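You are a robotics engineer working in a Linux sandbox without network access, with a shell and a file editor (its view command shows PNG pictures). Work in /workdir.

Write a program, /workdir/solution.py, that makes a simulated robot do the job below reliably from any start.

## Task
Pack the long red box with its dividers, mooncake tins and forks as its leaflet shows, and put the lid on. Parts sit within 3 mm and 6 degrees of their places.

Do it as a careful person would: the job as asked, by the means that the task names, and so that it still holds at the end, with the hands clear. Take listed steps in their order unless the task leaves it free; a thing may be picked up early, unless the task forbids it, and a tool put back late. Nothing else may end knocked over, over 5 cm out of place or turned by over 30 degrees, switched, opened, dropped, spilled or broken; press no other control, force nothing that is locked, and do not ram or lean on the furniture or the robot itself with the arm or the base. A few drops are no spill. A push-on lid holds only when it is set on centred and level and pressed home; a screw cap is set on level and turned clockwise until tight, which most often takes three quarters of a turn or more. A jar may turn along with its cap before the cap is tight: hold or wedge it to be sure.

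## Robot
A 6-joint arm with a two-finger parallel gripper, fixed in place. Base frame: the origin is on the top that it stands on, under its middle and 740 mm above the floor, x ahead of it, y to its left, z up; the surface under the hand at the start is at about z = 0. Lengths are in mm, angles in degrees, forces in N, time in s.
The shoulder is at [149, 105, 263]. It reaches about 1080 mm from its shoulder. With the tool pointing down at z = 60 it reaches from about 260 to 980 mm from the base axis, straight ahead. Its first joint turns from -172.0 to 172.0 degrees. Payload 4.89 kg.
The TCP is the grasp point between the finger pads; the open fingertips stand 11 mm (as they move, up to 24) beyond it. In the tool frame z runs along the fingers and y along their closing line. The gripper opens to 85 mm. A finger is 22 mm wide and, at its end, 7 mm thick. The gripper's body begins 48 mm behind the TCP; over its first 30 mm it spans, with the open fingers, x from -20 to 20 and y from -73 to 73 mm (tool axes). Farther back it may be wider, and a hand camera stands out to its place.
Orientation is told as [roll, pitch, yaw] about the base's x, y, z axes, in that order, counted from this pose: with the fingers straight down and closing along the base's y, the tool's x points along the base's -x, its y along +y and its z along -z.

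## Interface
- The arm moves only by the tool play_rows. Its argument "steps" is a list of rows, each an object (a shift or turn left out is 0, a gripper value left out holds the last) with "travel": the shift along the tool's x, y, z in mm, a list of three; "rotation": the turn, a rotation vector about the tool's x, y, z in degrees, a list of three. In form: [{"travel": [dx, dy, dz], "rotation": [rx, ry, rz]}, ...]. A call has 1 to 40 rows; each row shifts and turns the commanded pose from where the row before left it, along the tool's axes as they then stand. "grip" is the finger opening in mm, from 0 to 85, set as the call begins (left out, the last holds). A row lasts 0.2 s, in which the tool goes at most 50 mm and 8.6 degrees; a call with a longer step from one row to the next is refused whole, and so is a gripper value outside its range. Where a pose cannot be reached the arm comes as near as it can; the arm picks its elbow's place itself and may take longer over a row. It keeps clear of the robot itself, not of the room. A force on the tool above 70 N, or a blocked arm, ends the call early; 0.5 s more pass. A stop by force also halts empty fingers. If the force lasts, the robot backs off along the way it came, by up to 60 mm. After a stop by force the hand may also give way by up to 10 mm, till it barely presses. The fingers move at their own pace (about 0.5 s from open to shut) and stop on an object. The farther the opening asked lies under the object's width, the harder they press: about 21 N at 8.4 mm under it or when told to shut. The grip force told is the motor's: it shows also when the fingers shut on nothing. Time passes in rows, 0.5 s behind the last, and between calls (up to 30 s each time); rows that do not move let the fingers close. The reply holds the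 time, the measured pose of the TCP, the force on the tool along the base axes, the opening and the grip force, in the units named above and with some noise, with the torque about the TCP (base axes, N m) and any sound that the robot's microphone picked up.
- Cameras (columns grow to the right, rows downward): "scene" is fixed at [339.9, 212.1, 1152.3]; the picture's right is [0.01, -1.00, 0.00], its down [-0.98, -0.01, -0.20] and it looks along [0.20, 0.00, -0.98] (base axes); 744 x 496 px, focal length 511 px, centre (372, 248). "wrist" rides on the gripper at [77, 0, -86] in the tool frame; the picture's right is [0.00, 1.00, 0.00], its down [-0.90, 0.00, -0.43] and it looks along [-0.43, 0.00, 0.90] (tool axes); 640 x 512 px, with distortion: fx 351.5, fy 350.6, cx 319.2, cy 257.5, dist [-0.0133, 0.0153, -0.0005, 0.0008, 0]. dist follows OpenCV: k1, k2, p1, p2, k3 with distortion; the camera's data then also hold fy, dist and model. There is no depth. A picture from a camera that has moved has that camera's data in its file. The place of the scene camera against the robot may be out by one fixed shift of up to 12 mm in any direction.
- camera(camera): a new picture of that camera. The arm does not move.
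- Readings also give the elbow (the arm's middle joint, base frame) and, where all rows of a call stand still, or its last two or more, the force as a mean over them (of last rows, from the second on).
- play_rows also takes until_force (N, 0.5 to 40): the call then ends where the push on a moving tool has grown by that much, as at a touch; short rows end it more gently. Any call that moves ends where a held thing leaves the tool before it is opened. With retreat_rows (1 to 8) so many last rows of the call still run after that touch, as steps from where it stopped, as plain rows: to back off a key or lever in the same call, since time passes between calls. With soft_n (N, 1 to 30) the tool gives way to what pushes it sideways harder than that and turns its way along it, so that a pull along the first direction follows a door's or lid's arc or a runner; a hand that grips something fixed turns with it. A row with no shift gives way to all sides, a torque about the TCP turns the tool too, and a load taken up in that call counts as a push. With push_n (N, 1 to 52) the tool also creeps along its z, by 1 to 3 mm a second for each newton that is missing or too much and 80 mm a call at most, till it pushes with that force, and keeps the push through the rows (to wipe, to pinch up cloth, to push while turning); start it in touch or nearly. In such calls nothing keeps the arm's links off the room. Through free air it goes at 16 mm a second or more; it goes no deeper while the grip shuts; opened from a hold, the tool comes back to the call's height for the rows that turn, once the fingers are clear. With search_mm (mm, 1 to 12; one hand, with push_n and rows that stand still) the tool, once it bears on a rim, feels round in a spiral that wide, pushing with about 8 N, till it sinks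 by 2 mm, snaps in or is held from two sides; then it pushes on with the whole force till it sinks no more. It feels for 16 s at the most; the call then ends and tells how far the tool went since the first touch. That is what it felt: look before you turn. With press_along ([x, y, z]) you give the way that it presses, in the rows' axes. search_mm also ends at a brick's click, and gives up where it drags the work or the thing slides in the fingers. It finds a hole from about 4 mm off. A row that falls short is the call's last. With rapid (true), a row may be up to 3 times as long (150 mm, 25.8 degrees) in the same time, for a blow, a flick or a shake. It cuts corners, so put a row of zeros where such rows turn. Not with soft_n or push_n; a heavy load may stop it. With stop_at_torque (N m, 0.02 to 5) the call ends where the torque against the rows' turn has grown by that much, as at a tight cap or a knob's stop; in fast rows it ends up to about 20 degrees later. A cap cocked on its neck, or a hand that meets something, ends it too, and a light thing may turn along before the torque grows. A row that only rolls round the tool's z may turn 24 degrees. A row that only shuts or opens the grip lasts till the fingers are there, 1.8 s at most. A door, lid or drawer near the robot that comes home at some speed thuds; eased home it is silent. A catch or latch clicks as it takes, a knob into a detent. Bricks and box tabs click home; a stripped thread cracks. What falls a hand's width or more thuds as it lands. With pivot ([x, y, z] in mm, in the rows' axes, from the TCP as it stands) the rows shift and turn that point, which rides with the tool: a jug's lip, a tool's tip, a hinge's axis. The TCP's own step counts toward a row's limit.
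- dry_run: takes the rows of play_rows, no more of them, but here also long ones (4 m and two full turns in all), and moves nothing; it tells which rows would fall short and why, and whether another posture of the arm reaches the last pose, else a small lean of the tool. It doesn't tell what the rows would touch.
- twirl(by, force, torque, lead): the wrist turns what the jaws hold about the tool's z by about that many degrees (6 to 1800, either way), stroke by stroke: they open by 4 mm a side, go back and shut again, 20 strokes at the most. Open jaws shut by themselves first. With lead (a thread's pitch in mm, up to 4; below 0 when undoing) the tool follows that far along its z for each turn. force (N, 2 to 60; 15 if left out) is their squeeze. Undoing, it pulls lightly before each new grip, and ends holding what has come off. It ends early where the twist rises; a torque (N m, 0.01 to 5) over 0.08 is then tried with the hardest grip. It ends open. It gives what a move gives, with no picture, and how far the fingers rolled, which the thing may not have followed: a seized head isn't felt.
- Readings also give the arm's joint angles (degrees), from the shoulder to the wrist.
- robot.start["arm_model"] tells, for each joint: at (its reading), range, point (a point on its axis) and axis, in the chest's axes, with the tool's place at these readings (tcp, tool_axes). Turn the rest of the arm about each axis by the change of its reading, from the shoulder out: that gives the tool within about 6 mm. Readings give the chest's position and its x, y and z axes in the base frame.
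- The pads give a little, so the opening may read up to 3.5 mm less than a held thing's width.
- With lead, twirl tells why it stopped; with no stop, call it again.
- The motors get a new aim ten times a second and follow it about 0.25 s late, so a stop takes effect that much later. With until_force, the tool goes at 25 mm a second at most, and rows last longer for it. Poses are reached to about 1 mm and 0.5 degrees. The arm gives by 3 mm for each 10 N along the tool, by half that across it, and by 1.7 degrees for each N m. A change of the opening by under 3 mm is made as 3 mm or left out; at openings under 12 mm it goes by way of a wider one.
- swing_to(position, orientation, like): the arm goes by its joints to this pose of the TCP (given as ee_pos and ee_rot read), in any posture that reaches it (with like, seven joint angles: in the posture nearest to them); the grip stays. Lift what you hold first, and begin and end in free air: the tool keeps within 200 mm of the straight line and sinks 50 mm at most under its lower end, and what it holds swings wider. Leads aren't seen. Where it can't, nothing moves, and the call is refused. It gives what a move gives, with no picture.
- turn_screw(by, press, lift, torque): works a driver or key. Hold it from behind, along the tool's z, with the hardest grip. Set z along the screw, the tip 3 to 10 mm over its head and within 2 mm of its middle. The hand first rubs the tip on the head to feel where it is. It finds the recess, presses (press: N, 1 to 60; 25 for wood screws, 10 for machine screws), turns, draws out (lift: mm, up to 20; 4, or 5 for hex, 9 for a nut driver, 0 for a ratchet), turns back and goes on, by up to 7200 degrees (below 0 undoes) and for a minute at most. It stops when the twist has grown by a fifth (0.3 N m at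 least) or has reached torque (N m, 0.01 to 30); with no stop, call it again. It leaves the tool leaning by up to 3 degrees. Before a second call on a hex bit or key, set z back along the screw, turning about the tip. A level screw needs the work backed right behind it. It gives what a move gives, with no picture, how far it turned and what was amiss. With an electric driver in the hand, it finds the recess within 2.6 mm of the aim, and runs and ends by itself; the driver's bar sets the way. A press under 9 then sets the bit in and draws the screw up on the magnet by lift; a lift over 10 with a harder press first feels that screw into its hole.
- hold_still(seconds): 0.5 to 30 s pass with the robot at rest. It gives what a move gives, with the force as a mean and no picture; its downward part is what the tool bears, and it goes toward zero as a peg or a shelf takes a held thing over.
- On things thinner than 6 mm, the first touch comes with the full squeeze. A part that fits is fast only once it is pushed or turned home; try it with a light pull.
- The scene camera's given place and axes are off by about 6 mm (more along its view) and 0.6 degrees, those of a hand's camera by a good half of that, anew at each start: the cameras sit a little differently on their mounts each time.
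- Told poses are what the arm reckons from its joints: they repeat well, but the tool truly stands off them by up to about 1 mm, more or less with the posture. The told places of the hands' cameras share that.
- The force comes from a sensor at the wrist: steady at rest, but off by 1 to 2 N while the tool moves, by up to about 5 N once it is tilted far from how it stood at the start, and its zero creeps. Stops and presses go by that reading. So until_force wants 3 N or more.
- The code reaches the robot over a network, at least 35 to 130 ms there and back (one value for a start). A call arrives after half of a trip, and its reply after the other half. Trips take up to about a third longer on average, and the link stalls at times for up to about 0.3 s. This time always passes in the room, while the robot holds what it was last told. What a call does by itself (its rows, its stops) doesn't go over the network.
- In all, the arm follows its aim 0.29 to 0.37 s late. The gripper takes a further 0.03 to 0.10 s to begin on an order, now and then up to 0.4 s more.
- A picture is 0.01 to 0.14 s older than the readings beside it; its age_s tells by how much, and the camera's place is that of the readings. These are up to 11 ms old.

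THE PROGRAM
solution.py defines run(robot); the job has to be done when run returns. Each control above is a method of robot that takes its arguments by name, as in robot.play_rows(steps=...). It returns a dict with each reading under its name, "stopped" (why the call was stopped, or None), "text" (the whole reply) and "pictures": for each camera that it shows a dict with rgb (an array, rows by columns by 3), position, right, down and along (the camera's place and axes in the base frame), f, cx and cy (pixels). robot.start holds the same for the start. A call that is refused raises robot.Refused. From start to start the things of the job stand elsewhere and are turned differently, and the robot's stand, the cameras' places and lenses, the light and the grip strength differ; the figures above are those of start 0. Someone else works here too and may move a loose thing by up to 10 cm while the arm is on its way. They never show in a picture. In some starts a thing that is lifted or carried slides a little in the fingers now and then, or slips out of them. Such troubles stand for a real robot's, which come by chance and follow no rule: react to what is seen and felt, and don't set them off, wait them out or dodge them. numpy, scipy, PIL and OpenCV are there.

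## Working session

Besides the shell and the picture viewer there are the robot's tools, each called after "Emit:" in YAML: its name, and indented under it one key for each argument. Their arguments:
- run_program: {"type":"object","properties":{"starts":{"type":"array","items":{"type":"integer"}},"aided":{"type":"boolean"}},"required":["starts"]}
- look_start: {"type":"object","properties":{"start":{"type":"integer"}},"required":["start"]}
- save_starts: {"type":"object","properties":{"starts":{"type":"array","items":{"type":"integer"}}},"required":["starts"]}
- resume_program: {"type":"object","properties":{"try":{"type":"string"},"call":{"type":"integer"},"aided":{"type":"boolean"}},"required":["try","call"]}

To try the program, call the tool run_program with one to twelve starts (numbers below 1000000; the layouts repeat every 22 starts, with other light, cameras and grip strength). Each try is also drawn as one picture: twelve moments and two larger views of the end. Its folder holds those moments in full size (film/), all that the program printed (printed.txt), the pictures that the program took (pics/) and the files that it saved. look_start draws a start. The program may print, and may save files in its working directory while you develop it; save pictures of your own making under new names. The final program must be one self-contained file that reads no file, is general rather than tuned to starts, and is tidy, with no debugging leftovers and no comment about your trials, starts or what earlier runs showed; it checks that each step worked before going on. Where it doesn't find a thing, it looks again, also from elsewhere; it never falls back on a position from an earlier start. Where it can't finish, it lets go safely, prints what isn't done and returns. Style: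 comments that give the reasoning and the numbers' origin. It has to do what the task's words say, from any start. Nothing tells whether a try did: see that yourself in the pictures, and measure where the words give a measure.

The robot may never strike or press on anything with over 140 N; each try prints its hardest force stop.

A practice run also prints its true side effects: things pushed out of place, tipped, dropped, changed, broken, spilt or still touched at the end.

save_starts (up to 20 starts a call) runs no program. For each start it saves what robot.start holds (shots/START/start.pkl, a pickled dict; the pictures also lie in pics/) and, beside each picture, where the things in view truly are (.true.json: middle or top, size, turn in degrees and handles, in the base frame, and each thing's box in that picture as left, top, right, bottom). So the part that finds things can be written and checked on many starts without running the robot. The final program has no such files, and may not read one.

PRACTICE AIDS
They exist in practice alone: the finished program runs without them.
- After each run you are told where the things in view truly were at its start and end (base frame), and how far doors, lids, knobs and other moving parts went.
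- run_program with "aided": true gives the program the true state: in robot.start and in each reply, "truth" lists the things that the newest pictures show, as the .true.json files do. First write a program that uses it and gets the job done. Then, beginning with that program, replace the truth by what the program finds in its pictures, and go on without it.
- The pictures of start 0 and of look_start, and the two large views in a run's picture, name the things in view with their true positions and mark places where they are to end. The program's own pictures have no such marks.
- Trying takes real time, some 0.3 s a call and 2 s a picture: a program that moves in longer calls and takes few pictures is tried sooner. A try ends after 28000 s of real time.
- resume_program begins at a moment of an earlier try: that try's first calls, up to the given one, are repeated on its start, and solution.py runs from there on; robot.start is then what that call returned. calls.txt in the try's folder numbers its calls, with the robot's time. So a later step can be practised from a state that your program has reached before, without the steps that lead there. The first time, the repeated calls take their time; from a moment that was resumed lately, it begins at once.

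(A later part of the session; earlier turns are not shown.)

```bash
cd /workdir/dev; cat p1_core.py
```

```text
"""Pack the mooncake gift box as its leaflet shows, and put the lid on.

The leaflet's steps: long divider, three short dividers, gold and red tins,
blue and green tins, fork carton, lid.  Every part goes through one cycle:
look at it from close by, grip it, measure how it sits in the fingers, measure
the box, lower the part under a force guard, let go, and measure where it
stands.  A part that is not in its place goes through the cycle again.

Lengths are in mm, angles in degrees, forces in N.  Poses are 4 x 4 matrices in
the robot's base frame, where the table top is z = 0.  A thing's own frame lies
in the middle of its underside, with x along its length or its lettering.
"""
import contextlib
import itertools

import cv2
import numpy as np
from scipy.ndimage import gaussian_filter1d, minimum_filter1d
from scipy.optimize import linear_sum_assignment
from scipy.sparse.csgraph import connected_components
from scipy.spatial import ConvexHull, cKDTree
from scipy.spatial.transform import Rotation


class Trouble(Exception):
    """A step did not work; the caller looks again and retries."""


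# --------------------------------------------------------------------------
# Poses
# --------------------------------------------------------------------------

inv = np.linalg.inv
norm = np.linalg.norm


def pose(x=0.0, y=0.0, z=0.0, yaw=0.0, pitch=0.0, roll=0.0):
    result = np.eye(4)
    result[:3, :3] = Rotation.from_euler('xyz', [roll, pitch, yaw], degrees=True).as_matrix()
    result[:3, 3] = x, y, z
    return result


# The tool with its fingers straight down, closing along y.
DOWN = pose(pitch=180)


def apply(frame, points):
    return np.asarray(points, float) @ frame[:3, :3].T + frame[:3, 3]


def shifted(frame, x=0.0, y=0.0, z=0.0):
    """The frame moved along the base axes."""
    result = frame.copy()
    result[..., :3, 3] += x, y, z
    return result


def wrap(angle):
    return (angle + 180) % 360 - 180


def yaw_of(frame):
    return np.degrees(np.arctan2(frame[1, 0], frame[0, 0]))


def tilt_of(frame):
    return np.degrees(np.arccos(np.clip(frame[2, 2], -1, 1)))


def gap(a, b):
    """Distance and angle between two poses."""
    turn = Rotation.from_matrix(a[:3, :3].T @ b[:3, :3]).magnitude()
    return norm(a[:3, 3] - b[:3, 3]), np.degrees(turn)


def are_alike(poses, other, distance):
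    """Which poses lie within that distance, or 25 degrees, of the other."""
    return norm((poses - other)[:, :3] * (1, 1, 1, 0.6 / distance), axis=(1, 2)) < 0.6


def line(a, b, step):
    """Poses from a (left out) to b, at most step mm and step / 6 degrees apart."""
    distance, angle = gap(a, b)
    count = max(1, int(np.ceil(max(distance, 6 * angle) / step)))
    share = np.arange(1, count + 1)[:, None] / count
    turn = Rotation.from_matrix(a[:3, :3].T @ b[:3, :3]).as_rotvec()
    poses = np.tile(np.eye(4), (count, 1, 1))
    poses[:, :3, :3] = a[:3, :3] @ Rotation.from_rotvec(share * turn).as_matrix()
    poses[:, :3, 3] = a[:3, 3] + share * (b[:3, 3] - a[:3, 3])
    return poses


# --------------------------------------------------------------------------
# The arm's geometry
# --------------------------------------------------------------------------

class Kinematics:
    """Closed-form kinematics of the arm in the posture that it starts in.

    Shoulder, elbow and first wrist joint turn about parallel axes, so they form
    a planar chain; the hand hangs at a fixed offset to the left of that plane.
    """

    # The arm meets itself once the elbow is bent by 160 degrees (dry_run), and
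    # below 12 degrees it is so nearly stretched that small steps swing it widely.
    ELBOW = (12, 156)
    MAST = np.array([-85, -169])    # the axis of the robot's own mast

    def __init__(self, start):
        model = start['arm_model']
        point = np.array(model['point']) + start['chest position']
        left, across = np.array(model['axis'][1]), np.array(model['axis'][5])
        wrist = point[5] + across * ((point[6] - point[5]) @ across)

        def in_plane(a, b):
            return norm(np.cross(point[b] - point[a], left))

        self.origin = point[0]
        self.upper, self.fore = in_plane(1, 3), in_plane(3, 4)
        self.link = norm(wrist - point[5])
        self.offset = (wrist - point[0]) @ left
        self.hand = norm(np.array(model['tcp']) + start['chest position'] - wrist)
        self.limits = np.delete(np.array(model['range']), 2, axis=0) + [3, -3]
        self.limits[2] = self.ELBOW

    @staticmethod
    def plane(q1):
        """Unit vectors ahead in the arm's plane and to the left of it."""
        cos, sin = np.cos(q1), np.sin(q1)
        return np.stack([cos, sin, 0 * q1], -1), np.stack([-sin, cos, 0 * q1], -1)

    def joints(self, tools):
        """Joint angles for an array of tool poses; NaN where out of reach."""
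        axis_x, axis_z = tools[:, :3, 0], tools[:, :3, 2]
        wrist = tools[:, :3, 3] - self.hand * axis_z - self.origin
        with np.errstate(invalid='ignore'):
            q1 = (np.arctan2(wrist[:, 1], wrist[:, 0])
                  - np.arcsin(self.offset / norm(wrist[:, :2], axis=1)))
            ahead, left = self.plane(q1)
            link = np.cross(axis_z, left)
            link /= norm(link, axis=1)[:, None]
            end = wrist - self.link * link
            reach, rise = (end * ahead).sum(1), end[:, 2]
            q3 = np.arccos((reach ** 2 + rise ** 2 - self.upper ** 2 - self.fore ** 2)
                           / (2 * self.upper * self.fore))
            q2 = np.arctan2(reach, rise) - np.arctan2(self.fore * np.sin(q3),
                                                      self.upper + self.fore * np.cos(q3))
            q4 = q2 + q3 + np.arctan2(link[:, 2], (link * ahead).sum(1))
            q5 = np.arccos((axis_z * left).sum(1))
            q6 = np.arctan2(-(axis_x * np.cross(axis_z, link)).sum(1), -(axis_x * link).sum(1))
            q = np.degrees(np.stack([q1, q2, q3, q4, q5, q6], 1))
            # 90 mm keeps the wrist housing in front of the base column.
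            good = ((q >= self.limits[:, 0]) & (q <= self.limits[:, 1])).all(1) & (reach > 90)
        q[~good | (self.mast_room(q) < 0)] = np.nan
        return q

    def mast_room(self, q):
        """How far forearm and elbow are from where dry_run refuses them for the mast.

        The forearm is thickest at its ends, and the elbow's housing reaches 185 mm to the left.
        """
        elbow, end, _, left = self.chain(q)
        share = np.linspace(0, 1, 11)[:, None, None]
        least = np.interp(share[:, 0], (0.2, 0.3, 0.6, 0.7), (87, 70, 70, 94))
        forearm, housing = (norm((elbow + share * run)[..., :2] - self.MAST, axis=2)
                            for run in (end - elbow, 185 * left))
        return np.minimum(forearm - least, housing - 108).min(0)

    def chain(self, q):
        """Elbow, forearm's end, wrist link's direction and the plane's left."""
        q = np.radians(q)
        ahead, left = self.plane(q[:, 0])

        def along(angle):
            return ahead * np.sin(angle)[:, None] + np.outer(np.cos(angle), [0, 0, 1])

        elbow = self.origin + self.upper * along(q[:, 1])
        end = elbow + self.fore * along(q[:, 1] + q[:, 2])
        return elbow, end, along(np.pi / 2 + q[:, 1] + q[:, 2] - q[:, 3]), left

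    def tools(self, q):
        """Tool poses for an array of joint angles."""
        _, end, link, left = self.chain(q)
        q5, q6 = np.radians(q[:, 4:5]), np.radians(q[:, 5:6])
        axis_z = left * np.cos(q5) + np.cross(left, link) * np.sin(q5)
        axis_x = -link * np.cos(q6) - np.cross(axis_z, link) * np.sin(q6)
        tcp = end + self.offset * left + self.link * link + self.hand * axis_z
        poses = np.tile(np.eye(4), (len(q), 1, 1))
        poses[:, :3] = np.stack([axis_x, np.cross(axis_z, axis_x), axis_z, tcp], 2)
        return poses

    def radius(self, point):
        return norm(np.asarray(point)[:2] - self.origin[:2])


def fingertip(opening):
    """How far the fingertips stand beyond the TCP.

    Each finger swings on a 57.5 mm link, which gives the 11 mm told for the
    open hand and the 24 mm at which shut fingers touch the table.
    """
    return np.sqrt(57.5 ** 2 - (opening / 2 - 5.5) ** 2) - 33


def hand_spheres(opening):
    """The hand as spheres (x, y, z, radius) in the tool frame.

    The fingers are traced closely, as they work next to other things.  The
    rest is measured in scene pictures and has about 5 mm to spare.
    """
    half, tip = opening / 2, fingertip(opening)
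    knee = np.array([56 + opening * 0.07, -64 - opening * 0.28])
    knuckle = np.array([half + 25, tip - 51])
    outline = [(half + 1, tip - 1, 1), (half + 6, tip - 1, 1), (half + 6, tip - 9, 4),
               (half + 8, tip - 19, 6), (half + 10, tip - 30, 6), (half + 15, tip - 41, 8),
               (*knuckle, 9), (*(knuckle + knee) / 2, 9), (*knee, 10)]
    fingers = [(x * (11 - min(radius, 4)), side * y, z, radius)
               for y, z, radius in outline for side in (-1, 1) for x in (-1, 0, 1)]
    body = [(0, 0, z, 44) for z in (-100, -135, -170, -205)]
    return np.array(fingers + body + [(0, 0, -242, 58), (83, 0, -97, 27), (55, 0, -108, 16),
                                      (-44, 0, -100, 32)], float)


class Solid:
    """An obstacle: a block, or a cylinder about its z, that stands on its frame."""

    def __init__(self, frame, size, is_round=False):
        self.into = inv(frame)
        self.half = np.array(size, float) / 2
        self.is_round = is_round

    def distance(self, points):
        local = np.abs(apply(self.into, points) - [0, 0, self.half[2]])
        if self.is_round:
            out = np.stack([norm(local[..., :2], axis=-1), local[..., 2]], -1) - self.half[1:]
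        else:
            out = local - self.half
        return norm(np.maximum(out, 0), axis=-1) + np.minimum(out.max(-1), 0)

    def hides(self, eye, points, or_backs=False):
        """Which points lie behind the solid's block (or else before it), to within a millimetre."""
        middle = np.array([0, 0, self.half[2]])
        return is_blocked(apply(self.into, eye) - middle, apply(self.into, points) - middle,
                          -self.half - 1, self.half + 1)[not or_backs]


# The table, and the robot's own plate, base column and mast as the pictures show them.
FIXED_SOLIDS = [Solid(pose(z=-100), (4000, 4000, 100)),
                Solid(pose(21, -40.5, 68), (262, 355, 34)),
                Solid(pose(60, 0, 100), (160, 160, 240), True),
                Solid(pose(*Kinematics.MAST, 100), (90, 90, 1200), True)]


def clearance(kin, tools, opening, solids, load=None):
    """Least distance from the arm, hand and load to the solids, for each tool pose.

    It is minus infinity for a pose out of reach.  load holds points of a carried
    thing in the tool frame.
    """
    q = kin.joints(tools)
    reachable = ~np.isnan(q[:, 0])
    result = np.full(len(tools), -np.inf)
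    if not reachable.any():
        return result
    tools = tools[reachable]
    spheres = hand_spheres(opening)
    if load is not None:
        spheres = np.vstack([spheres, np.column_stack([load, np.zeros(len(load))])])
    hand = spheres[:, :3] @ tools[:, :3, :3].transpose(0, 2, 1) + tools[:, None, :3, 3]
    elbow, end, _, left = kin.chain(q[reachable])
    # The forearm and the two wrist housings are about 45 mm in radius; 58 leaves a margin.
    links = np.stack([end + (elbow - end) * share for share in (0, 0.2, 0.4, 0.6, 0.8)]
                     + [end + left * side for side in (-20, 65, kin.offset)], 1)
    least = np.min([(solid.distance(hand) - spheres[:, 3]).min(1)
                    for solid in FIXED_SOLIDS + solids], 0)
    for solid in solids:
        least = np.minimum(least, solid.distance(links).min(1) - 58)
    # Pointing down, the forearm reaches 90 mm past its end, and it has to clear the loose things.
    least = np.minimum(least, end[:, 2] - 155)
    # The upper arm (radius 62) runs beside the plane, on the same side as the hand.
    upper = (elbow - kin.origin)[:, None]
    away = hand - (kin.origin + kin.offset * left)[:, None]
    share = np.clip((away * upper).sum(2, keepdims=True) / kin.upper ** 2, 0, 1)
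    own = (norm(away - share * upper, axis=2) - spheres[:, 3]).min(1) - 62
    result[reachable] = np.minimum(least, own)
    return result


# --------------------------------------------------------------------------
# Moving
# --------------------------------------------------------------------------

class Arm:
    """Moves the tool.  Rows always start from the measured pose, so errors don't add up."""

    FAST = 45           # mm a row; the limits are 50 mm and 8.6 degrees
    TOUCH = 6.0         # N; the moving sensor's noise reaches 4 N
    MARGIN = 12         # mm kept from everything while travelling
    LOOSE = 67          # just over the lid's knob, which is the tallest of the job's things

    def __init__(self, robot):
        self.robot = robot
        self.kin = Kinematics(robot.start)
        self.trail = []     # the poses from which it has travelled
        self.read(robot.start)

    def read(self, reply):
        self.reply = reply
        self.tool = pose(*reply['ee_pos'], *reply['ee_rot'][::-1]) @ DOWN
        self.opening = reply['opening']
        self.force = np.array(reply.get('mean force', reply['wrist_force']))

    def play(self, poses, rest=2, **options):
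        """Runs through the poses and rests; tells whether the call was stopped early.

        Two still rows let the lagging arm settle, which pictures need.
        """
        rows, last = [], self.tool
        for target in poses:
            step = inv(last) @ target
            rows.append({'travel': step[:3, 3].tolist(),
                         'rotation': Rotation.from_matrix(step[:3, :3]).as_rotvec(degrees=True).tolist()})
            last = target
        rows += [{'travel': [0, 0, 0]}] * rest
        for first in range(0, len(rows), 40):
            self.read(self.robot.play_rows(steps=rows[first:first + 40], **options))
            if self.reply['stopped']:
                return True
        return False

    def grip(self, opening):
        self.play([], rest=3, grip=float(opening))

    def move(self, goal, step=15):
        """A straight move through free air."""
        if self.play(line(self.tool, goal, step)) or gap(self.tool, goal)[0] > 6:
            raise Trouble(f"a move ended early: {self.reply['stopped'] or 'out of reach'}")

    def settle(self, goal):
        """Moves to the goal and takes out the millimetre that a move may miss by."""
        for _ in range(4):
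            distance, angle = gap(self.tool, goal)
            if distance < 0.3 and angle < 0.17:
                break
            self.move(goal, 10)

    def feel(self, goal, step, limit=TOUCH):
        """Moves straight until something pushes back; tells whether it got to the goal.

        The force stop also trips on noise.  That happens anywhere, whereas a real
        obstacle stops the tool twice at the same place.
        """
        stopped_at = None
        while self.play(line(self.tool, goal, step), until_force=limit):
            if 'as much as was asked' not in self.reply['stopped']:
                raise Trouble(f"a guarded move ended: {self.reply['stopped']}")
            if gap(self.tool, goal)[0] < 2.5:
                break
            if stopped_at is not None and gap(self.tool, stopped_at)[0] < 1.5:
                return False
            stopped_at = self.tool
        return True

    def raised(self, tool, height):
        """The pose lifted to that height, and drawn in or out as far as reach requires."""
        out = tool[:2, 3] - self.kin.origin[:2]
        lift = max(0, height - tool[2, 3])
        for share in (0, 0.3, -0.3, 0.7, -0.7, 1.2):
            lifted = shifted(tool, *(-share * lift * out / norm(out)), lift)
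            if not np.isnan(self.kin.joints(lifted[None])).any():
                return lifted
        return None

    def crossing(self, a, b, bow):
        """Poses from a to b, turned as the joints would, which avoids the wrist's end stops.

        With bow 0 the TCP goes straight; with 1 it follows the joints' arc round the base.
        """
        ends = self.kin.joints(np.array([a, b]))
        count = max(1, int(gap(a, b)[0] / self.FAST))
        while True:
            share = np.linspace(0, 1, count + 1)[:, None]
            poses = self.kin.tools(ends[0] + share * (ends[1] - ends[0]))
            straight = a[:3, 3] + share * (b[:3, 3] - a[:3, 3])
            poses[:, :3, 3] = straight + [bow, bow, 0] * (poses[:, :3, 3] - straight)
            longest = (np.array([gap(p, n) for p, n in zip(poses, poses[1:])]) / [self.FAST, 8]).max()
            if longest <= 1:
                return poses[1:]
            count = int(count * longest) + 1

    def arch(self, start, goal, room, lowest):
        """The lowest clear way up, across and down, or None; room gives the poses' clearance."""
        # Where an end lies closer to something than the margin, the way only must not get worse.
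        need = np.minimum(room(np.array([start, goal])) - 1, self.MARGIN)
        lowest = max(min(start[2, 3], goal[2, 3]), lowest)
        for height in np.arange(lowest, max(520, lowest + 90), 15):
            a, b = self.raised(start, height), self.raised(goal, height)
            if a is None or b is None:
                continue
            up, down = line(start, a, 25), line(b, goal, 25)
            if room(up).min() < need[0] or room(down).min() < need[1]:
                continue
            # Only a short crossing may be as tight as its ends.
            least = max(need.min(), 1) if gap(a, b)[0] < 60 else self.MARGIN
            for bow in (0, 0.5, 1):
                across = self.crossing(a, b, bow)
                between = np.concatenate([line(p, n, 15) for p, n in zip([a, *across], across)])
                if room(between).min() >= least:
                    # Each leg's last pose is repeated, as the lagging arm would cut the corner.
                    legs = (start, up), (a, across), (b, down)
                    return [p for first, leg in legs if max(gap(first, leg[-1])) > 0.05 or len(leg) > 1
                            for p in (*leg, leg[-1])]
        return None

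    def sidestep(self, room):
        """A level step to where there is most room above: out from under the robot's plate, say."""
        need = min(room(self.tool[None])[0] - 1, self.MARGIN)

        def worth(end):
            if room(line(self.tool, end, 5)).min() < need:
                return -np.inf
            above = room(line(end, shifted(end, z=80), 10)).min()
            return min(above, 2 * self.MARGIN) - 0.05 * gap(self.tool, end)[0]

        return max([self.tool] + [shifted(self.tool, *apply(pose(yaw=bearing), (length, 0, 0)))
                                  for length in (25, 50, 100) for bearing in range(0, 360, 30)], key=worth)

    def route(self, goal, solids, load=None):
        """A clear way to the goal, or None.  Low is best: what slips out then has least way to fall."""
        def room(poses):
            return clearance(self.kin, poses, max(self.opening, 0), solids, load)

        if room(goal[None])[0] < -2:
            return None
        # A loose thing may have been moved unseen, so the way passes over the tallest of them.
        hang = self.tool[2, 3] - apply(self.tool, [(0, 0, 24)] if load is None else load)[:, 2].min()
        way = self.arch(self.tool, goal, room, self.LOOSE + hang)
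        if way is not None:
            return way
        aside = self.sidestep(room)
        way = self.arch(aside, goal, room, self.LOOSE + hang)
        if way is not None:
            return [*line(self.tool, aside, 10), aside, *way]
        # Out of a nook beside the mast, the only way may be the one that led in.
        for earlier in [tool for tool in self.trail[::-1] if gap(tool, self.tool)[0] > 60][:2]:
            back = self.arch(self.tool, earlier, room, self.LOOSE + hang)
            way = back and self.arch(earlier, goal, room, self.LOOSE + hang)
            if way:
                return back + way
        return None

    def travel(self, goal, solids, load=None):
        way = self.route(goal, solids, load)
        if way is None:
            raise Trouble('there is no clear way for the arm')
        self.trail.append(self.tool)
        if self.play(way, rest=1) or gap(self.tool, goal)[0] > 10:
            raise Trouble(f"a move ended early: {self.reply['stopped'] or 'out of reach'}")
```

View /workdir/runs/035_start82/film.png

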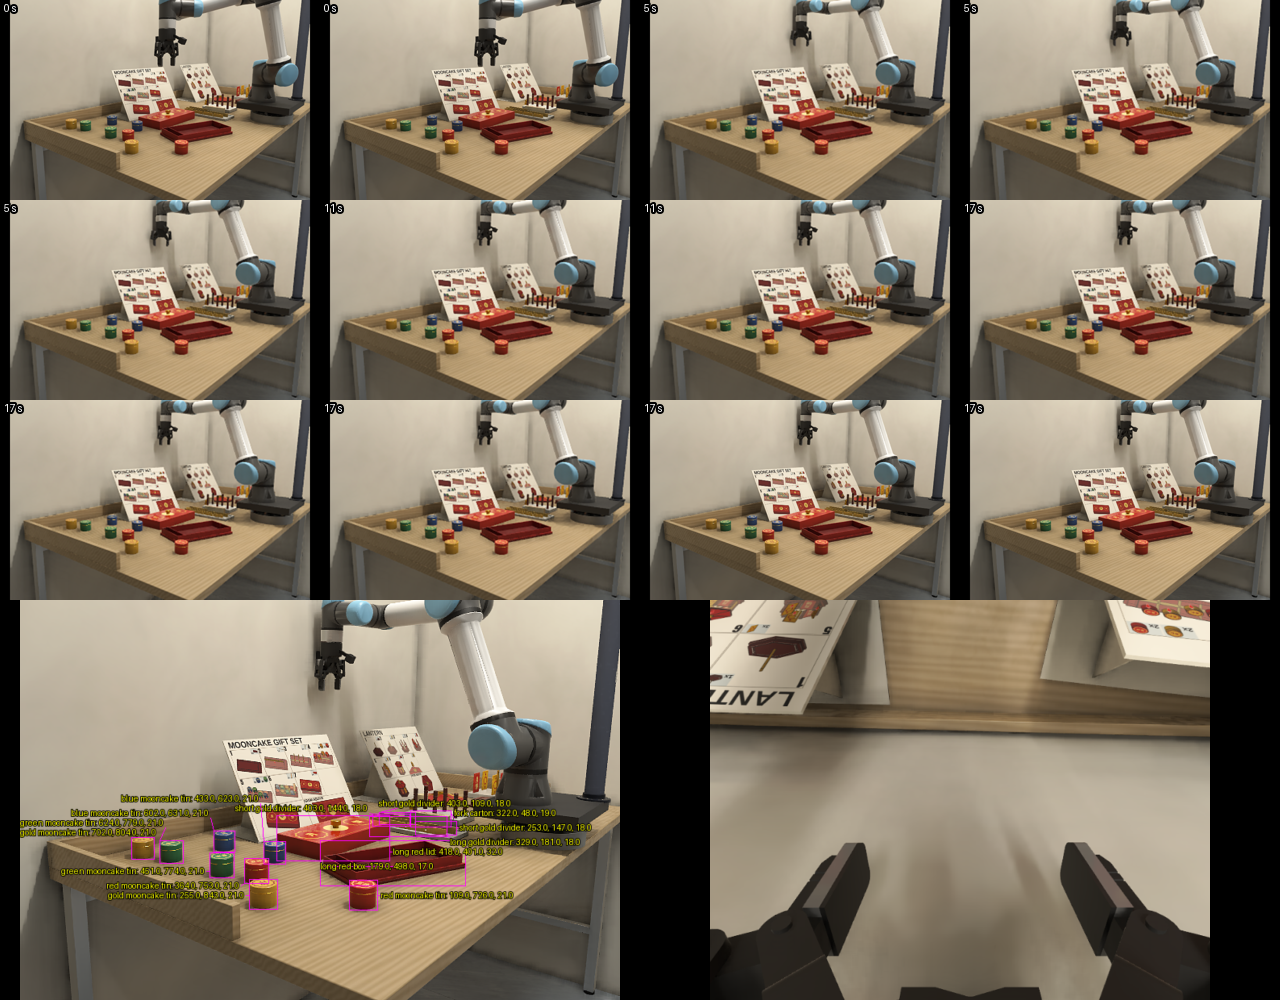

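```bash
cd /workdir/dev; cat p3_bench.py
```

```text
# --------------------------------------------------------------------------
# What is where
# --------------------------------------------------------------------------

class Thing:
    def __init__(self, kind, frame):
        self.kind, self.frame = kind, frame
        self.in_hand = None         # its frame in the tool's, while it is held
        self.grip = None            # how it is held
        self.origin = frame         # where it last stood
        self.has_fallen = False     # it may lie any way up, and on anything
        self.tried = []             # the holds that have been used on it
        self.dragged = []           # and the shifts

    @property
    def position(self):
        return self.frame[:3, 3]

    @property
    def middle(self):
        return apply(self.frame, self.kind.size * (0, 0, 0.5))

    def corners(self):
        return apply(self.frame, self.kind.corners())

    def edges(self):
        """Points along its upper and lower outline."""
        corners = self.corners()
        return corners if self.kind.is_round else np.vstack(np.linspace(corners, np.roll(corners, 2, 0), 9))

    def solids(self):
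        if self.kind is BOX:
            walls = ([(x, 0, 3, 134) for x in (-144.7, PARTITION, 144.7)]
                     + [(0, y, 292, 3) for y in (-65.7, 65.7)])
            # The floor is taken a little low, so that it doesn't hide the foot of what stands on it.
            return ([Solid(self.frame @ pose(x, y), (*size, 34)) for x, y, *size in walls]
                    + [Solid(self.frame, (302, 145, FLOOR - 2))])
        knob = [Solid(self.frame, (28, 28, 64), True)] if self.kind is LID else []
        return [self.kind.solid(self.frame)] + knob


class Cloud:
    """Whatever else stands on the table (leaflets, posts, its raised edge), as points."""

    def __init__(self, points):
        self.tree = cKDTree(points)

    def distance(self, points):
        # The points are good to about 3 mm; far ones don't matter.
        return np.minimum(self.tree.query(points, distance_upper_bound=120)[0], 120) - 3


class Bench:
    """Keeps track of the things, and looks for them."""

    # How many there are of each kind that is searched for; the dividers come with their holder.
    WANTED = {LID: 1, BOX: 1, HOLDER: 1, CARTON: 1, RED: 2, GOLD: 2, GREEN: 2, BLUE: 2}

    def __init__(self, robot):
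        self.robot, self.arm = robot, Arm(robot)
        self.things, self.sightings, self.held = [], [], None
        # Things whose place is no longer known, and places where a thing turned out not to be.
        self.lost, self.mirages = [], []
        self.points = np.zeros((0, 3))
        self.bumps = []             # tool poses at which the arm has met something unseen
        self.mount = np.eye(4)
        self.camera = inv(self.arm.tool) @ View(robot.start['pictures']['wrist']).told
        # The scene camera is aimed at the work.
        scene = View(robot.start['pictures']['scene'])
        self.middle = scene.eye - scene.camera[:3, 2] * scene.eye[2] / scene.camera[2, 2]
        self.start = self.arm.tool
        # Until the table has been surveyed, only the air from the starting height up counts as free.
        self.unknown = [Solid(pose(), (4000, 4000, self.start[2, 3] - 30))]

    def all(self, kind):
        return [thing for thing in self.things if thing.kind is kind and thing not in self.lost]

    @property
    def box(self):
        return next(thing for thing in self.things if thing.kind is BOX)

    def solids(self, without=()):
        return ([solid for thing in self.things if thing is not self.held and thing not in without
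                 for solid in thing.solids()] + self.unknown + [Cloud(self.points)])

    def screens(self, subject):
        """What may hide part of a thing's outline."""
        return [solid for thing in self.things
                if thing is not subject and norm(thing.position - subject.position) < 300
                for solid in thing.solids()]

    def load(self):
        """Points of the thing in the hand, in the tool frame."""
        return self.held and Thing(self.held.kind, self.held.in_hand).edges()

    def travel(self, goal):
        self.arm.travel(goal, self.solids(), self.load())

    def beyond(self, points):
        """How far points lie outside the ground that the robot and the things found enclose."""
        ground = np.vstack([self.middle, self.start[:3, 3], self.arm.kin.origin, (0, 100, 0)]
                           + [thing.corners() for thing in self.things])
        sides = ConvexHull(ground[:, :2]).equations
        return (points[..., :2] @ sides[:, :2].T + sides[:, 2]).max(-1)

    def strain(self, tools):
        """How awkward each tool pose is, on a scale where a degree of lean counts 1.

        A wall may stand right behind the table, so the hand should stay over the work.
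        """
        q = np.nan_to_num(self.arm.kin.joints(tools))
        now = np.nan_to_num(self.arm.kin.joints(self.arm.tool[None]))[0]
        bulk = hand_spheres(85)[-8:]
        centres = bulk[:, :3] @ tools[:, :2, :3].transpose(0, 2, 1) + tools[:, None, :2, 3]
        beyond = (self.beyond(centres) + bulk[:, 3]).max(1)
        return (np.degrees(np.arccos(np.clip(-tools[:, 2, 2], -1, 1)))
                + 0.02 * np.abs(q[:, 5] - now[5]) + 0.5 * np.maximum(np.abs(q[:, 2] - 86) - 64, 0)
                + 0.5 * np.maximum(beyond - 50, 0) + 0.5 * np.maximum(15 - self.arm.kin.mast_room(q), 0)
                + sum(50 * are_alike(tools, bump, 100) for bump in self.bumps))

    # ----- looking

    def look(self, past_load=True):
        """A wrist picture with the hand masked, and the thing in it too unless that is the subject."""
        view = View(self.robot.camera(camera='wrist')['pictures']['wrist'], self.mount)
        view.hide_hand(self.arm.tool, self.arm.opening)
        if self.held is not None:
            self.held.frame = self.arm.tool @ self.held.in_hand
            if past_load:
                view.hide(self.held.corners())
        return view

    def look_at(self, points, distance, avoid=(), yaw=None, sides=()):
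        """Takes the wrist camera to where it sees the points, and not from the places to avoid.

        yaw is a turn of the hand to keep near, and sides are directions to look from.
        """
        target = points.mean(0)
        # The fingers hide the picture's lower corners, so the aim lies 11 degrees above its middle.
        aim = apply(self.camera, distance * np.array([0, -0.19, 0.98]))
        turns = np.array(list(itertools.product(np.arange(0, 360, 15.0), range(-45, 46, 15))))
        tools = np.array([pose(*target, *turn) @ DOWN @ pose(*-aim) for turn in turns])
        cameras = tools @ self.camera
        seen = (points - cameras[:, None, :3, 3]) @ cameras[:, :3, :3]
        across, down = np.abs(seen[..., 0]) / seen[..., 2], seen[..., 1] / seen[..., 2]
        hidden = (across > 0.85) | (np.abs(down) > 0.68) | ((down > 0.12) & (across > 0.33))
        sight = (cameras[:, :3, 3] - target) / distance
        room = clearance(self.arm.kin, tools, 85, self.solids(), self.load())
        cost = (0.6 * self.strain(tools) + 0.4 * np.degrees(np.arccos(sight[:, 2].clip(-1, 1)))
                + 60 * hidden.mean(1) + np.maximum(40 - room, 0))
        if yaw is not None:
            cost += 0.3 * np.abs(wrap(turns[:, 0] - yaw))
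        if sides:
            cost += 2 * np.degrees(np.arccos(np.inner(sight, sides).max(1).clip(-1, 1)))
        for eye in avoid:
            # Glare is gone some 25 degrees away.
            cost += 120 * np.maximum(0.45 - norm(sight - (eye - target) / norm(eye - target), axis=1), 0)
        for best in np.argsort(cost)[:6]:
            if room[best] > 15 and self.arm.route(tools[best], self.solids(), self.load()) is not None:
                self.travel(tools[best])
                if self.held is None and self.arm.opening < 80:
                    self.arm.grip(85)
                return self.look()
        raise Trouble('there is no place to look from')

    def seated(self, kind, frame):
        """The frame on the level at which such a thing stands there."""
        levels = [SEATS[other.kind].get(kind, 0) for other in self.things
                  if other.kind in SEATS and other.kind.covers(apply(inv(other.frame), frame[:3, 3]))]
        return pose(*frame[:2, 3], max(levels, default=0), yaw_of(frame))

    def is_taken(self, kind, frame, thing=None):
        """Whether another thing of that kind is known there; the lid can pass for the box."""
        return any(other is not thing and other.kind.covers(apply(inv(other.frame), frame[:3, 3]), 5)
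                   for other in self.all(kind) + self.all(LID) * (kind is BOX) if other is not self.held)

    def detect(self, view, centre):
        """Enters the things that a view shows and that are still missing."""
        for kind in self.missing():
            for likeness, frame in kind.spot(view, (*centre[:2], 0), 420, 3):
                frame, quality = kind.measure(view, self.seated(kind, frame))
                if (quality < kind.GOOD or kind not in self.missing() or self.is_taken(kind, frame)
                        or any(false is kind and norm(place - frame[:3, 3]) < 30 for false, place in self.mirages)
                        or kind is HOLDER and likeness < 0.42
                        or kind is BOX and max(partition_shown(view, frame @ pose(yaw=turn))
                                               for turn in (0, 180)) < 12):
                    continue
                self.enter(kind, self.seated(kind, frame), view)

    def enter(self, kind, frame, view):
        for thing in self.lost:
            if thing.kind is kind:
                self.lost.remove(thing)
                self.moved(thing, frame)
                return
        self.things.append(Thing(kind, frame))
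        self.sightings.append((self.things[-1], view))
        if kind is HOLDER:
            self.things += [Thing(divider, frame @ slot) for divider, slot in HOLDER.slots]

    def missing(self):
        return [kind for kind, count in self.WANTED.items() if len(self.all(kind)) < count]

    def triple(self, target, distance, avoid):
        """Three views round a corner, as stereo needs them; fewer where there is no room."""
        views = [self.look_at(target + np.pad(rectangle(130, 130)[:4], ((0, 0), (0, 1))), distance, avoid)]
        here = self.arm.tool
        # Steps of 45 mm across the line of sight; of each two, the one with more room is taken.
        for axis in self.camera[:3, :2].T:
            steps = np.array([here @ pose(*axis * side) for side in (-45, 45)])
            room = np.minimum(clearance(self.arm.kin, steps, 85, self.solids()), 40)
            step = steps[(room - self.strain(steps)).argmax()]
            if self.arm.route(step, self.solids(), self.load()) is not None:
                self.travel(step)
                views.append(self.look())
        return views

    def overview(self, target, distance=520, avoid=()):
        """Looks for the missing things and for all that stands tall; returns where it looked from."""
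        views = self.triple(target, distance, avoid)
        for view in views[::2]:
            self.detect(view, target)
        if len(views) == 3:
            self.add_points(stereo(views))
        return views[0].eye

    def add_points(self, points):
        """Keeps the points above the table that have company and aren't the robot's own."""
        points = points[(points[:, 2] > 30) & (points[:, 2] < self.start[2, 3])]
        points = points[np.min([solid.distance(points) for solid in FIXED_SOLIDS[1:]], 0) > 25]
        company = cKDTree(points).query_ball_point(points, 7, return_length=True)
        cells = np.round(points[company >= 10] / 4)
        self.points = np.unique(np.vstack([self.points, 4 * cells]), axis=0)
        self.drop_points()

    def drop_points(self):
        """Drops specks, and the job's own things, which are kept track of one by one.

        Stereo puts points on an outline up to 30 mm too high.
        """
        for thing in self.things:
            ghost = Solid(thing.frame, thing.kind.size + (0, 0, 30), thing.kind.is_round)
            self.points = self.points[ghost.distance(self.points) > 14]
        self.points = np.vstack([self.points[:0]] + [group for group in clumps(self.points, 9) if len(group) >= 15])

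    def verify_points(self, avoid):
        """Stereo now and then mismatches a pattern, so a lone speck over the work has to show twice."""
        kept, again = [self.points[:0]], []
        for group in clumps(self.points, 9):
            middle = group.mean(0)
            # Beside the work, only what is high can be in the hand's way.
            if len(group) < 60 and self.beyond(middle) < (150 if middle[2] > 120 else 0):
                if not any(norm(place - middle) < 150 for place, _ in again):
                    with contextlib.suppress(Trouble):
                        views = self.triple(middle, 400, avoid)
                        again += [(middle, cKDTree(stereo(views)))] if len(views) == 3 else []
                shown = [np.mean(tree.query(group)[0] < 12) for place, tree in again if norm(place - middle) < 150]
                if shown and max(shown) < 0.3:
                    continue
            kept.append(group)
        self.points = np.vstack(kept)

    def hints(self):
        """Where the scene camera suggests that the missing things are, then places all round."""
        scene = View(self.robot.camera(camera='scene')['pictures']['scene'])
        hits = [(likeness, frame[:3, 3]) for kind in self.missing()
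                for likeness, frame in kind.spot(scene, self.middle, 700, self.WANTED[kind])
                if likeness > 0.45 and not any(norm(thing.position - frame[:3, 3]) < 50
                                               for thing in self.all(kind))]
        return ([place for _, place in sorted(hits, key=lambda hit: -hit[0])]
                + [thing.position for thing in self.all(HOLDER)]
                + [apply(pose(*self.middle, turn), (330, 0, 0)) for turn in (0, 180, 60, 240, 120, 300)])

    def search(self, visited):
        """Takes overviews until nothing is missing; a place is looked at from two sides at most."""
        for most in (1, 2):
            while self.missing():
                for place in self.hints():
                    earlier = [eye for there, eye in visited if norm(there - place) < 120]
                    if len(earlier) < most:
                        break
                else:
                    break
                try:
                    visited.append((place, self.overview(place, avoid=earlier)))
                except Trouble:
                    visited.append((place, place + (0, 0, 1)))
            if self.missing():
                self.mirages = []
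        if self.missing():
            raise Trouble('not found: ' + ', '.join(map(str, self.missing())))

    def survey(self):
        """Finds all things and obstacles, and calibrates the wrist camera on the box."""
        visited = [(self.middle, self.overview(self.middle))]
        self.search(visited)
        # Obstacles matter wherever the hand will work.
        for thing in self.things:
            if min(norm(place - thing.position) for place, _ in visited) > 230:
                visited.append((thing.position, self.overview(thing.position)))
        # The leaflet's top is out of such views, so the nearest tall thing gets one of its own.
        tall = self.points[self.points[:, 2] > 120]
        if len(tall):
            near = norm(tall - self.middle, axis=1)
            self.overview(np.append(tall[near < near.min() + 200, :2].mean(0), 150), 480)
        self.unknown = []
        self.drop_points()
        self.verify_points([eye for _, eye in visited])
        self.calibrate()
        for thing, view in self.sightings:
            view.camera = view.told @ self.mount
            if thing is not self.box:
                self.recognise(thing, view)

    def calibrate(self):
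        box = self.box
        for _ in range(3):
            self.locate(box)
            yaw = yaw_of(box.frame)
            views = [self.look_at(apply(box.frame, BOX.corners() * 0.5 + (x, 0, 10)), distance, yaw=yaw + turn)
                     for x, distance, turn in ((-50, 220, 90), (50, 220, 90), (0, 300, 180),
                                               (50, 200, 270), (-50, 280, 270), (0, 190, 0))]
            self.mount, frame, quality = calibrate(views, box.frame)
            if quality > Plain.GOOD:
                box.frame = max((frame, frame @ pose(yaw=180)),
                                key=lambda turned: sum(partition_shown(view, turned) for view in views))
                return
            self.mount = np.eye(4)
        raise Trouble('the views of the box do not agree')

    # ----- following the things

    def moved(self, thing, frame):
        """Enters a thing's new frame; what stands in it has gone along."""
        # These are measured by their outline, which is the same both ways round.
        if thing.kind in (BOX, LONG, SHORT) and abs(yaw_of(inv(thing.frame) @ frame)) > 90:
            frame = frame @ pose(yaw=180)
        for other in self.things:
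            inside = thing.kind.covers(apply(inv(thing.frame), other.position)) and other.position[2] > 3
            if thing.kind in (BOX, HOLDER) and inside and other not in (thing, self.held):
                other.frame = frame @ inv(thing.frame) @ other.frame
        thing.frame = frame

    def confirm(self, thing, view, spread=(4, 4, FIXED, FIXED, FIXED, 2)):
        """Measures a thing that should be where it was; tells whether it is."""
        frame, quality, error = fit(thing.kind, [view], thing.frame, spread, (7, 4, 3, 2, 2),
                                    self.screens(thing))
        # A divider's slot fixes it lengthwise; the box has to show an end.
        if (quality < Kind.STILL_THERE or gap(thing.frame, frame)[0] > 5
                or thing.kind is BOX and error[0] > 0.6):
            return False
        self.moved(thing, frame)
        return True

    def recognise(self, thing, view):
        """Measures a thing at or near its last place; someone may have moved it by up to 100 mm."""
        kind, old = thing.kind, self.seated(thing.kind, thing.frame)
        if isinstance(kind, Plain) and self.confirm(thing, view):
            return True

        def guesses():
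            yield old
            yield from (frame for _, frame in kind.spot(view, old[:3, 3], 140, 3))

        for guess in guesses():
            frame, quality = kind.measure(view, self.seated(kind, guess))
            if quality > kind.GOOD and not self.is_taken(kind, frame, thing):
                self.moved(thing, self.seated(kind, frame))
                return True
        return False

    def close_look(self, thing):
        """Looks at a thing from close by; failing that, from other sides and from farther off."""
        distance = 150 + 0.4 * thing.kind.size[0]
        # Only a slanting view shows whether a divider is right down in the box.
        is_in_box = isinstance(thing.kind, Divider) and thing.position[2] > FLOOR - 0.5
        sides, eyes = [(thing.frame @ pose(roll=roll))[:3, 2] for roll in (-20, 20) if is_in_box], []
        for farther in (0, 60, 150, 220):
            view = self.look_at(thing.corners(), distance + farther, eyes, sides=sides)
            if self.recognise(thing, view):
                return view
            eyes.append(view.eye)
        return None

    def look_round(self, thing, place):
        """Measures a fallen part near the place, from above and from four sides; tells whether it is there."""
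        kind, views = thing.kind, []
        # It may stand higher than anything else does.
        self.unknown = [Solid(pose(*place[:2]), (300, 300, 90), True)]
        points = apply(pose(*place[:2], 20), np.pad(rectangle(50, 50)[:4], ((0, 0), (0, 1))))
        for tilt, bearing in ((0, 0), (40, 0), (40, 90), (40, 180), (40, 270)):
            with contextlib.suppress(Trouble):
                views.append(self.look_at(points, 330 - 2 * tilt + 0.4 * kind.size[0],
                                          sides=[pose(yaw=bearing, pitch=tilt)[:3, 2]]))
        self.unknown = []
        if len(views) < 3:
            return False
        others = [other for other in self.things if other is not thing and norm(other.position - place) < 450]
        # The fall may have shifted what it hit.
        for other in others:
            if other.kind in (BOX, LID) and kind is not LID and other.kind.solid(other.frame).distance(place) < 90:
                any(self.recognise(other, view) for view in views[:2])
        for frame in kind.afloat(views, place) if isinstance(kind, Printed) else ():
            if not any(other.kind is kind and gap(other.frame, frame)[0] < 20 for other in others):
                thing.frame = frame
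                return True
        frame, quality = FALLEN[kind].find([view.balance() for view in views], place, thing.frame, others)
        if quality < Fallen.GOOD:
            return False
        # A tin's turn is read later, so its x is laid uppermost; the rest are taken to point as they did.
        turn = (np.degrees(np.arctan2(frame[2, 1], frame[2, 0])) if kind.is_round
                else 180 * (frame[:3, 0] @ thing.frame[:3, 0] < 0))
        frame, middle = frame @ pose(yaw=turn), pose(z=kind.size[2] / 2)
        # So narrow a face shows its roll only to 10 degrees; what is that nearly flat lies flat.
        if isinstance(kind, Divider) and abs(frame[2, 2]) < 0.2:
            frame = frame @ middle @ pose(roll=np.degrees(np.arctan(frame[2, 2] / frame[2, 1]))) @ inv(middle)
        thing.frame = frame
        return True

    def find_fallen(self, thing, places):
        """Looks for a fallen part round the places; tells whether it lies other than it should stand."""
        for place in places:
            if self.look_round(thing, place):
                # Views that are aimed at it measure it better.
                if norm((thing.middle - place)[:2]) > 90:
                    self.look_round(thing, thing.middle)
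                seat = self.seated(thing.kind, thing.frame)
                thing.has_fallen = tilt_of(thing.frame) > 6 or abs(thing.position[2] - seat[2, 3]) > 4
                if not thing.has_fallen:
                    thing.frame = seat
                return thing.has_fallen
        return False

    def is_back(self, thing):
        """Whether a fallen divider has dropped back into its slot, where its like hide it from the side."""
        back = Thing(thing.kind, thing.origin)
        view = self.look_at(back.corners(), 250)
        screens = [solid for other in self.all(HOLDER) + [self.box] for solid in other.solids()]
        frame, quality, _ = fit(back.kind, [view], back.frame, (1, 1, FIXED, FIXED, FIXED, 0.5), (4, 3, 2), screens)
        return quality > 0.7 and gap(frame, back.frame)[0] < 2

    def locate(self, thing):
        """Measures a thing and returns the view, or None if it has fallen and doesn't stand.

        If it isn't near its last place, the table is searched.
        """
        is_divider = isinstance(thing.kind, Divider)
        if thing.has_fallen and is_divider and tilt_of(thing.frame) == 0 and self.is_back(thing):
            thing.frame, thing.has_fallen = thing.origin, False
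        if thing.has_fallen and self.find_fallen(thing, [thing.middle]):
            return None
        for _ in range(3):
            if thing not in self.lost:
                # A divider that lies flat can pass for one that stands.
                view = None if thing.has_fallen and is_divider else self.close_look(thing)
                if view is not None:
                    thing.has_fallen = False
                    return view
                # A tin on its side can roll a long way.
                ring = np.array([apply(pose(*thing.middle, turn), (220, 0, 0)) for turn in range(0, 360, 60)])
                before = thing.frame
                places = ring[np.argsort(self.beyond(ring))] if thing.has_fallen else [thing.middle]
                if thing.kind in FALLEN and self.find_fallen(thing, places):
                    return None
                if thing.frame is not before:
                    continue
                if is_divider:
                    break
                self.lost.append(thing)
                self.mirages.append((thing.kind, thing.position))
            self.search([])
        raise Trouble(f'the {thing.kind} is not to be found')
```

```bash
cd /workdir/dev; ls ../runs/035_start82/pics | head; ls ../shots | tr '\n' ' '; cat lib.py | head -40; cat ../runs/035_start82/pics/000_scene.json 2>/dev/null | head -c 600; cat p9_debug.py
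```

```text
000_scene.json
000_scene.png
000_wrist.json
000_wrist.png
0 1 10 11 12 13 14 15 16 17 18 19 2 20 21 22 23 3 4 5 6 7 8 9 import pickle,json,time,glob,sys
exec(open('/workdir/dev/p1_core.py').read()+open('/workdir/dev/p2_vision.py').read())
np.set_printoptions(precision=2,suppress=True,linewidth=160)
KN={'long red box':BOX,'long gold divider':LONG,'short gold divider':SHORT,'fork carton':CARTON,'red mooncake tin':RED,'gold mooncake tin':GOLD,'green mooncake tin':GREEN,'blue mooncake tin':BLUE,'long red lid':LID,'divider holder':HOLDER}
def truths(tr):
    out=[]
    for t in tr:
        k=KN.get(t['name'])
        if k: out.append((k,pose(*t['centre'][:2],t['foot_top_z'][0],t['yaw']+(90 if k in(CARTON,HOLDER) else 0))))
    return out
def wview(pic,rd,mount=np.eye(4)):
    v=View(pic,mount); v.hide_hand(v.camera@inv(NOM),rd['opening']); return v
NOM=pose(77,0,-86); NOM[:3,:3]=Rotation.from_matrix(np.array([[0,1,0],[-.9019,0,-.4319],[-.4319,0,.9019]]).T).as_matrix()
STARTS=[4,5,6,8,10,12,14,16,20,21]
def data(s): return pickle.load(open(f'/workdir/runs/007_start{s}/data.pkl','rb'))
def show(v):
    im=v.image[...,:3].copy(); im[v.image[...,3]<.95]+=[0,60,0]; return np.clip(im,0,255).astype(np.uint8)
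def draw(im,v,kind,frame,col=(0,255,255),sc=1):
    c=kind.corners(); q=(v.pixels(apply(frame,c))+.5)*sc-.5
    cv2.polylines(im,[np.int32(q[1::2]*16)],True,col,1,cv2.LINE_AA,4)
    cv2.polylines(im,[np.int32(((v.pixels(apply(frame,[[0,0,kind.size[2]],[kind.size[0]/2,0,kind.size[2]]]))+.5)*sc-.5)*16)],False,col,1,cv2.LINE_AA,4)
def mont(ims,cols,sc=1,f='/tmp/m.png'):
    ims=[cv2.resize(i,None,fx=sc,fy=sc,interpolation=cv2.INTER_AREA) for i in ims]
    h=max(i.shape[0] for i in ims);w=max(i.shape[1] for i in ims)
    ims=[np.pad(i,((0,h-i.shape[0]),(0,w-i.shape[1]),(0,0))) for i in ims]
    while len(ims)%cols: ims.append(ims[0]*0)
    cv2.imwrite(f,np.vstack([np.hstack(ims[k:k+cols]) for k in range(0,len(ims),cols)])[...,::-1])
import os
KIND={k.name:k for k in KN.values()}
def picture(run,p):
    f=sorted((x for x in glob.glob(f'/workdir/runs/{run}/pics/*.png') if '/000_' not in x),key=lambda x:int(x.split('/')[-1].split('_')[0]))[p-1]
    d=json.load(open(f[:-3]+'json')); d['rgb']=cv2.imread(f)[...,::-1].copy(); return d
def runview(run,p,mask=True):
    s=pickle.load(open(f'/workdir/runs/{run}/views.pkl','rb'))[p-1]
    v=View(picture(run,p),s['mount'])
    if mask: v.hide_hand(s['tool'],s['opening'])
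    s['things']=[(KIND[n],f) for n,f in s['things']]
    if s['held']:
        i,h=s['held']; s['things'][i]=(s['things'][i][0],s['tool']@h)
    return v,s
{"position": [-434.3, 1556.5, 378.5], "right": [-0.7804, -0.6253, 0.0], "down": [-0.116, 0.1448, -0.9826], "along": [0.6144, -0.7669, -0.1856], "f": 681.4, "cx": 372.0, "cy": 248.0, "age_s": 0.133}

# ======== development only ========
import pickle, time, traceback
np.set_printoptions(precision=1, suppress=True, linewidth=160)
LOG = open('log.txt', 'w')
STATE = {'n': 0}; VIEWS = []
_print = print
def log(*a):
    _print(*a, file=LOG, flush=True)
def tw(m): return np.r_[m[:3, 3], Rotation.from_matrix(m[:3, :3]).as_rotvec(degrees=True)]
class Spy:
    def __init__(self, robot):
        self.robot, self.start, self.Refused = robot, robot.start, robot.Refused
    def __getattr__(self, name):
        def call(**k):
            STATE['n'] += 1
            r = getattr(self.robot, name)(**k)
            if name == 'camera':
                b = STATE.get('bench'); STATE['pic'] = STATE.get('pic', 0) + 1
                log(f"  #{STATE['n']} camera {k['camera']} p{STATE['pic']}")
                if b: VIEWS.append(dict(n=STATE['n'], tool=b.arm.tool, opening=b.arm.opening, truth=r.get('truth'), t=b.arm.reply['time_s'], mount=b.mount, held=b.held and (b.things.index(b.held), b.held.in_hand), things=[(t.kind.name, t.frame) for t in b.things]))
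            elif r.get('stopped') or r.get('heard') or any('reach' in key for key in r):
                log(f"  #{STATE['n']} {name} t={r.get('time_s')} pos={r.get('ee_pos')} open={r.get('opening')} F={r.get('wrist_force')} stopped={str(r.get('stopped')).replace('the force on the tool changed by as much as was asked; the commanded pose now lies on the row', 'FORCE').replace(chr(39) + 's line, as far along as the tool got', '')} heard={r.get('heard')}", [(key, r[key]) for key in r if 'reach' in key])
            return r
        return call
_fit = fit
def fit(kind, views, frame, *a, **k):
    r = _fit(kind, views, frame, *a, **k)
    import sys
    who = sys._getframe(1).f_code.co_name
    if who not in ('measure', 'detect') and not (who == '<genexpr>' and r[1] < .5): log(f'    fit[{who}] {kind} q={r[1]:.2f} d={tw(inv(frame) @ r[0])} sd={r[2]}')
    return r
def traced(cls, name, show):
    f = getattr(cls, name)
    def g(self, *a, **k):
        log(f"{name} #{STATE['n']} t={self.arm.reply['time_s']} cpu={time.process_time():.0f}", show(self, *a))
        STATE['bench'] = getattr(self, 'bench', self)
        if name in SAVE: dump(self.bench if hasattr(self, 'bench') else self, f"state{STATE['n']}.pkl")
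        try:
            r = f(self, *a, **k)
            return r
        except Trouble as e:
            log(f'  TROUBLE in {name}: {e}'); raise
    setattr(cls, name, g)
SAVE = ('pack', 'take', 'drag')
def dump(b, file):
    pickle.dump(dict(things=[(t.kind.name, t.frame) for t in b.things], fallen=[t.has_fallen for t in b.things], points=b.points.astype(np.int16), mount=b.mount, middle=b.middle, start=b.start, camera=b.camera, tool=b.arm.tool), open(file, 'wb'))
def th(t): return f'{t.kind} at {t.position} yaw {yaw_of(t.frame):.1f}' + f' FALLEN tilt {tilt_of(t.frame):.0f}' * bool(t.has_fallen)
def hd(h): return f'hold {h[:3, 3]} yaw {yaw_of(h @ DOWN):.0f} lean {tilt_of(h @ DOWN):.0f}'
traced(Bench, 'overview', lambda s, t, *a: f'{t} missing {list(map(str, s.missing()))}')
traced(Bench, 'calibrate', lambda s: f'{len(s.points)} points')
traced(Bench, 'locate', lambda s, t: th(t))
traced(Packer, 'pack', lambda s, k, p, *a: f'{k.kind} mount {tw(s.bench.mount)}')
def gn(g): return next(n for n, d in (('plain', GRIPS), ('round', {0: ROUND_TIN}), ('ends', {0: BY_ITS_ENDS}), ('edges', BY_ITS_EDGES), ('scoop', SCOOPS)) if g in d.values())
traced(Packer, 'take', lambda s, t, g, n: f'{th(t)} {gn(g)} {hd(g.holds[n])} tool lean {tilt_of(t.frame @ g.aims[n] @ DOWN):.0f}')
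traced(Packer, 'set_down', lambda s, t, g: f'{t.kind} open {s.arm.opening} to {g[:3, 3]} tilt {tilt_of(g):.0f}')
traced(Packer, 'drag', lambda s, t: th(t))
traced(Packer, 'square', lambda s, t, turn: f'{th(t)} {turn:.1f}')
traced(Packer, 'inspect_dividers', lambda s: '')
_round = Bench.look_round
def look_round(self, thing, place):
    r = _round(self, thing, place)
    log(f"look_round #{STATE['n']} {place} -> {r} {thing.kind} middle {thing.middle} tilt {tilt_of(thing.frame):.0f} yaw {yaw_of(thing.frame):.0f} cpu={time.process_time():.0f}")
    return r
Bench.look_round = look_round
traced(Packer, 'put', lambda s, t, g, *a: f'open {s.arm.opening} grip {s.arm.reply["grip_force"]}')
traced(Packer, 'level', lambda s, t: '')
_moved = Bench.moved
def moved(self, thing, frame):
    if gap(thing.frame, frame)[0] > 8: log(f'  MOVED {thing.kind} {tw(inv(thing.frame) @ frame)}')
    _moved(self, thing, frame)
Bench.moved = moved
traced(Packer, 'recover', lambda s: f'open {s.arm.opening} at {s.arm.tool[:3, 3]}')
def print(text):
    log('  >>', text)
    if 'from its place' not in text: _print(text[:110])
_run = run
def run(robot):
    try: _run(Spy(robot))
    finally: pickle.dump(VIEWS, open('views.pkl', 'wb'))
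    log(f'end cpu={time.process_time():.0f}')
```

Emit:
save_starts:
  starts: [82,60,38,104,126,75,86]

```text
shots/82: start.pkl, pics/000_scene.true.json, pics/000_wrist.true.json
shots/60: start.pkl, pics/000_scene.true.json, pics/000_wrist.true.json
shots/38: start.pkl, pics/000_scene.true.json, pics/000_wrist.true.json
shots/104: start.pkl, pics/000_scene.true.json, pics/000_wrist.true.json
shots/126: start.pkl, pics/000_scene.true.json, pics/000_wrist.true.json
shots/75: start.pkl, pics/000_scene.true.json, pics/000_wrist.true.json
shots/86: start.pkl, pics/000_scene.true.json, pics/000_wrist.true.json
```

Emit:
save_starts:
  starts: [500000,500001,500002,500003,500004,500005,500006,500007,500008,500009,500010,500011,500012,500013,500014,500015,500016,500017,500018,500019]

```text
shots/500000: start.pkl, pics/000_scene.true.json, pics/000_wrist.true.json
shots/500001: start.pkl, pics/000_scene.true.json, pics/000_wrist.true.json
shots/500002: start.pkl, pics/000_scene.true.json, pics/000_wrist.true.json
shots/500003: start.pkl, pics/000_scene.true.json, pics/000_wrist.true.json
shots/500004: start.pkl, pics/000_scene.true.json, pics/000_wrist.true.json
shots/500005: start.pkl, pics/000_scene.true.json, pics/000_wrist.true.json
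shots/500006: start.pkl, pics/000_scene.true.json, pics/000_wrist.true.json
shots/500007: start.pkl, pics/000_scene.true.json, pics/000_wrist.true.json
shots/500008: start.pkl, pics/000_scene.true.json, pics/000_wrist.true.json
shots/500009: start.pkl, pics/000_scene.true.json, pics/000_wrist.true.json
shots/500010: start.pkl, pics/000_scene.true.json, pics/000_wrist.true.json
shots/500011: start.pkl, pics/000_scene.true.json, pics/000_wrist.true.json
shots/500012: start.pkl, pics/000_scene.true.json, pics/000_wrist.true.json
shots/500013: start.pkl, pics/000_scene.true.json, pics/000_wrist.true.json
shots/500014: start.pkl, pics/000_scene.true.json, pics/000_wrist.true.json
shots/500015: start.pkl, pics/000_scene.true.json, pics/000_wrist.true.json
shots/500016: start.pkl, pics/000_scene.true.json, pics/000_wrist.true.json
shots/500017: start.pkl, pics/000_scene.true.json, pics/000_wrist.true.json
shots/500018: start.pkl, pics/000_scene.true.json, pics/000_wrist.true.json
shots/500019: start.pkl, pics/000_scene.true.json, pics/000_wrist.true.json
```

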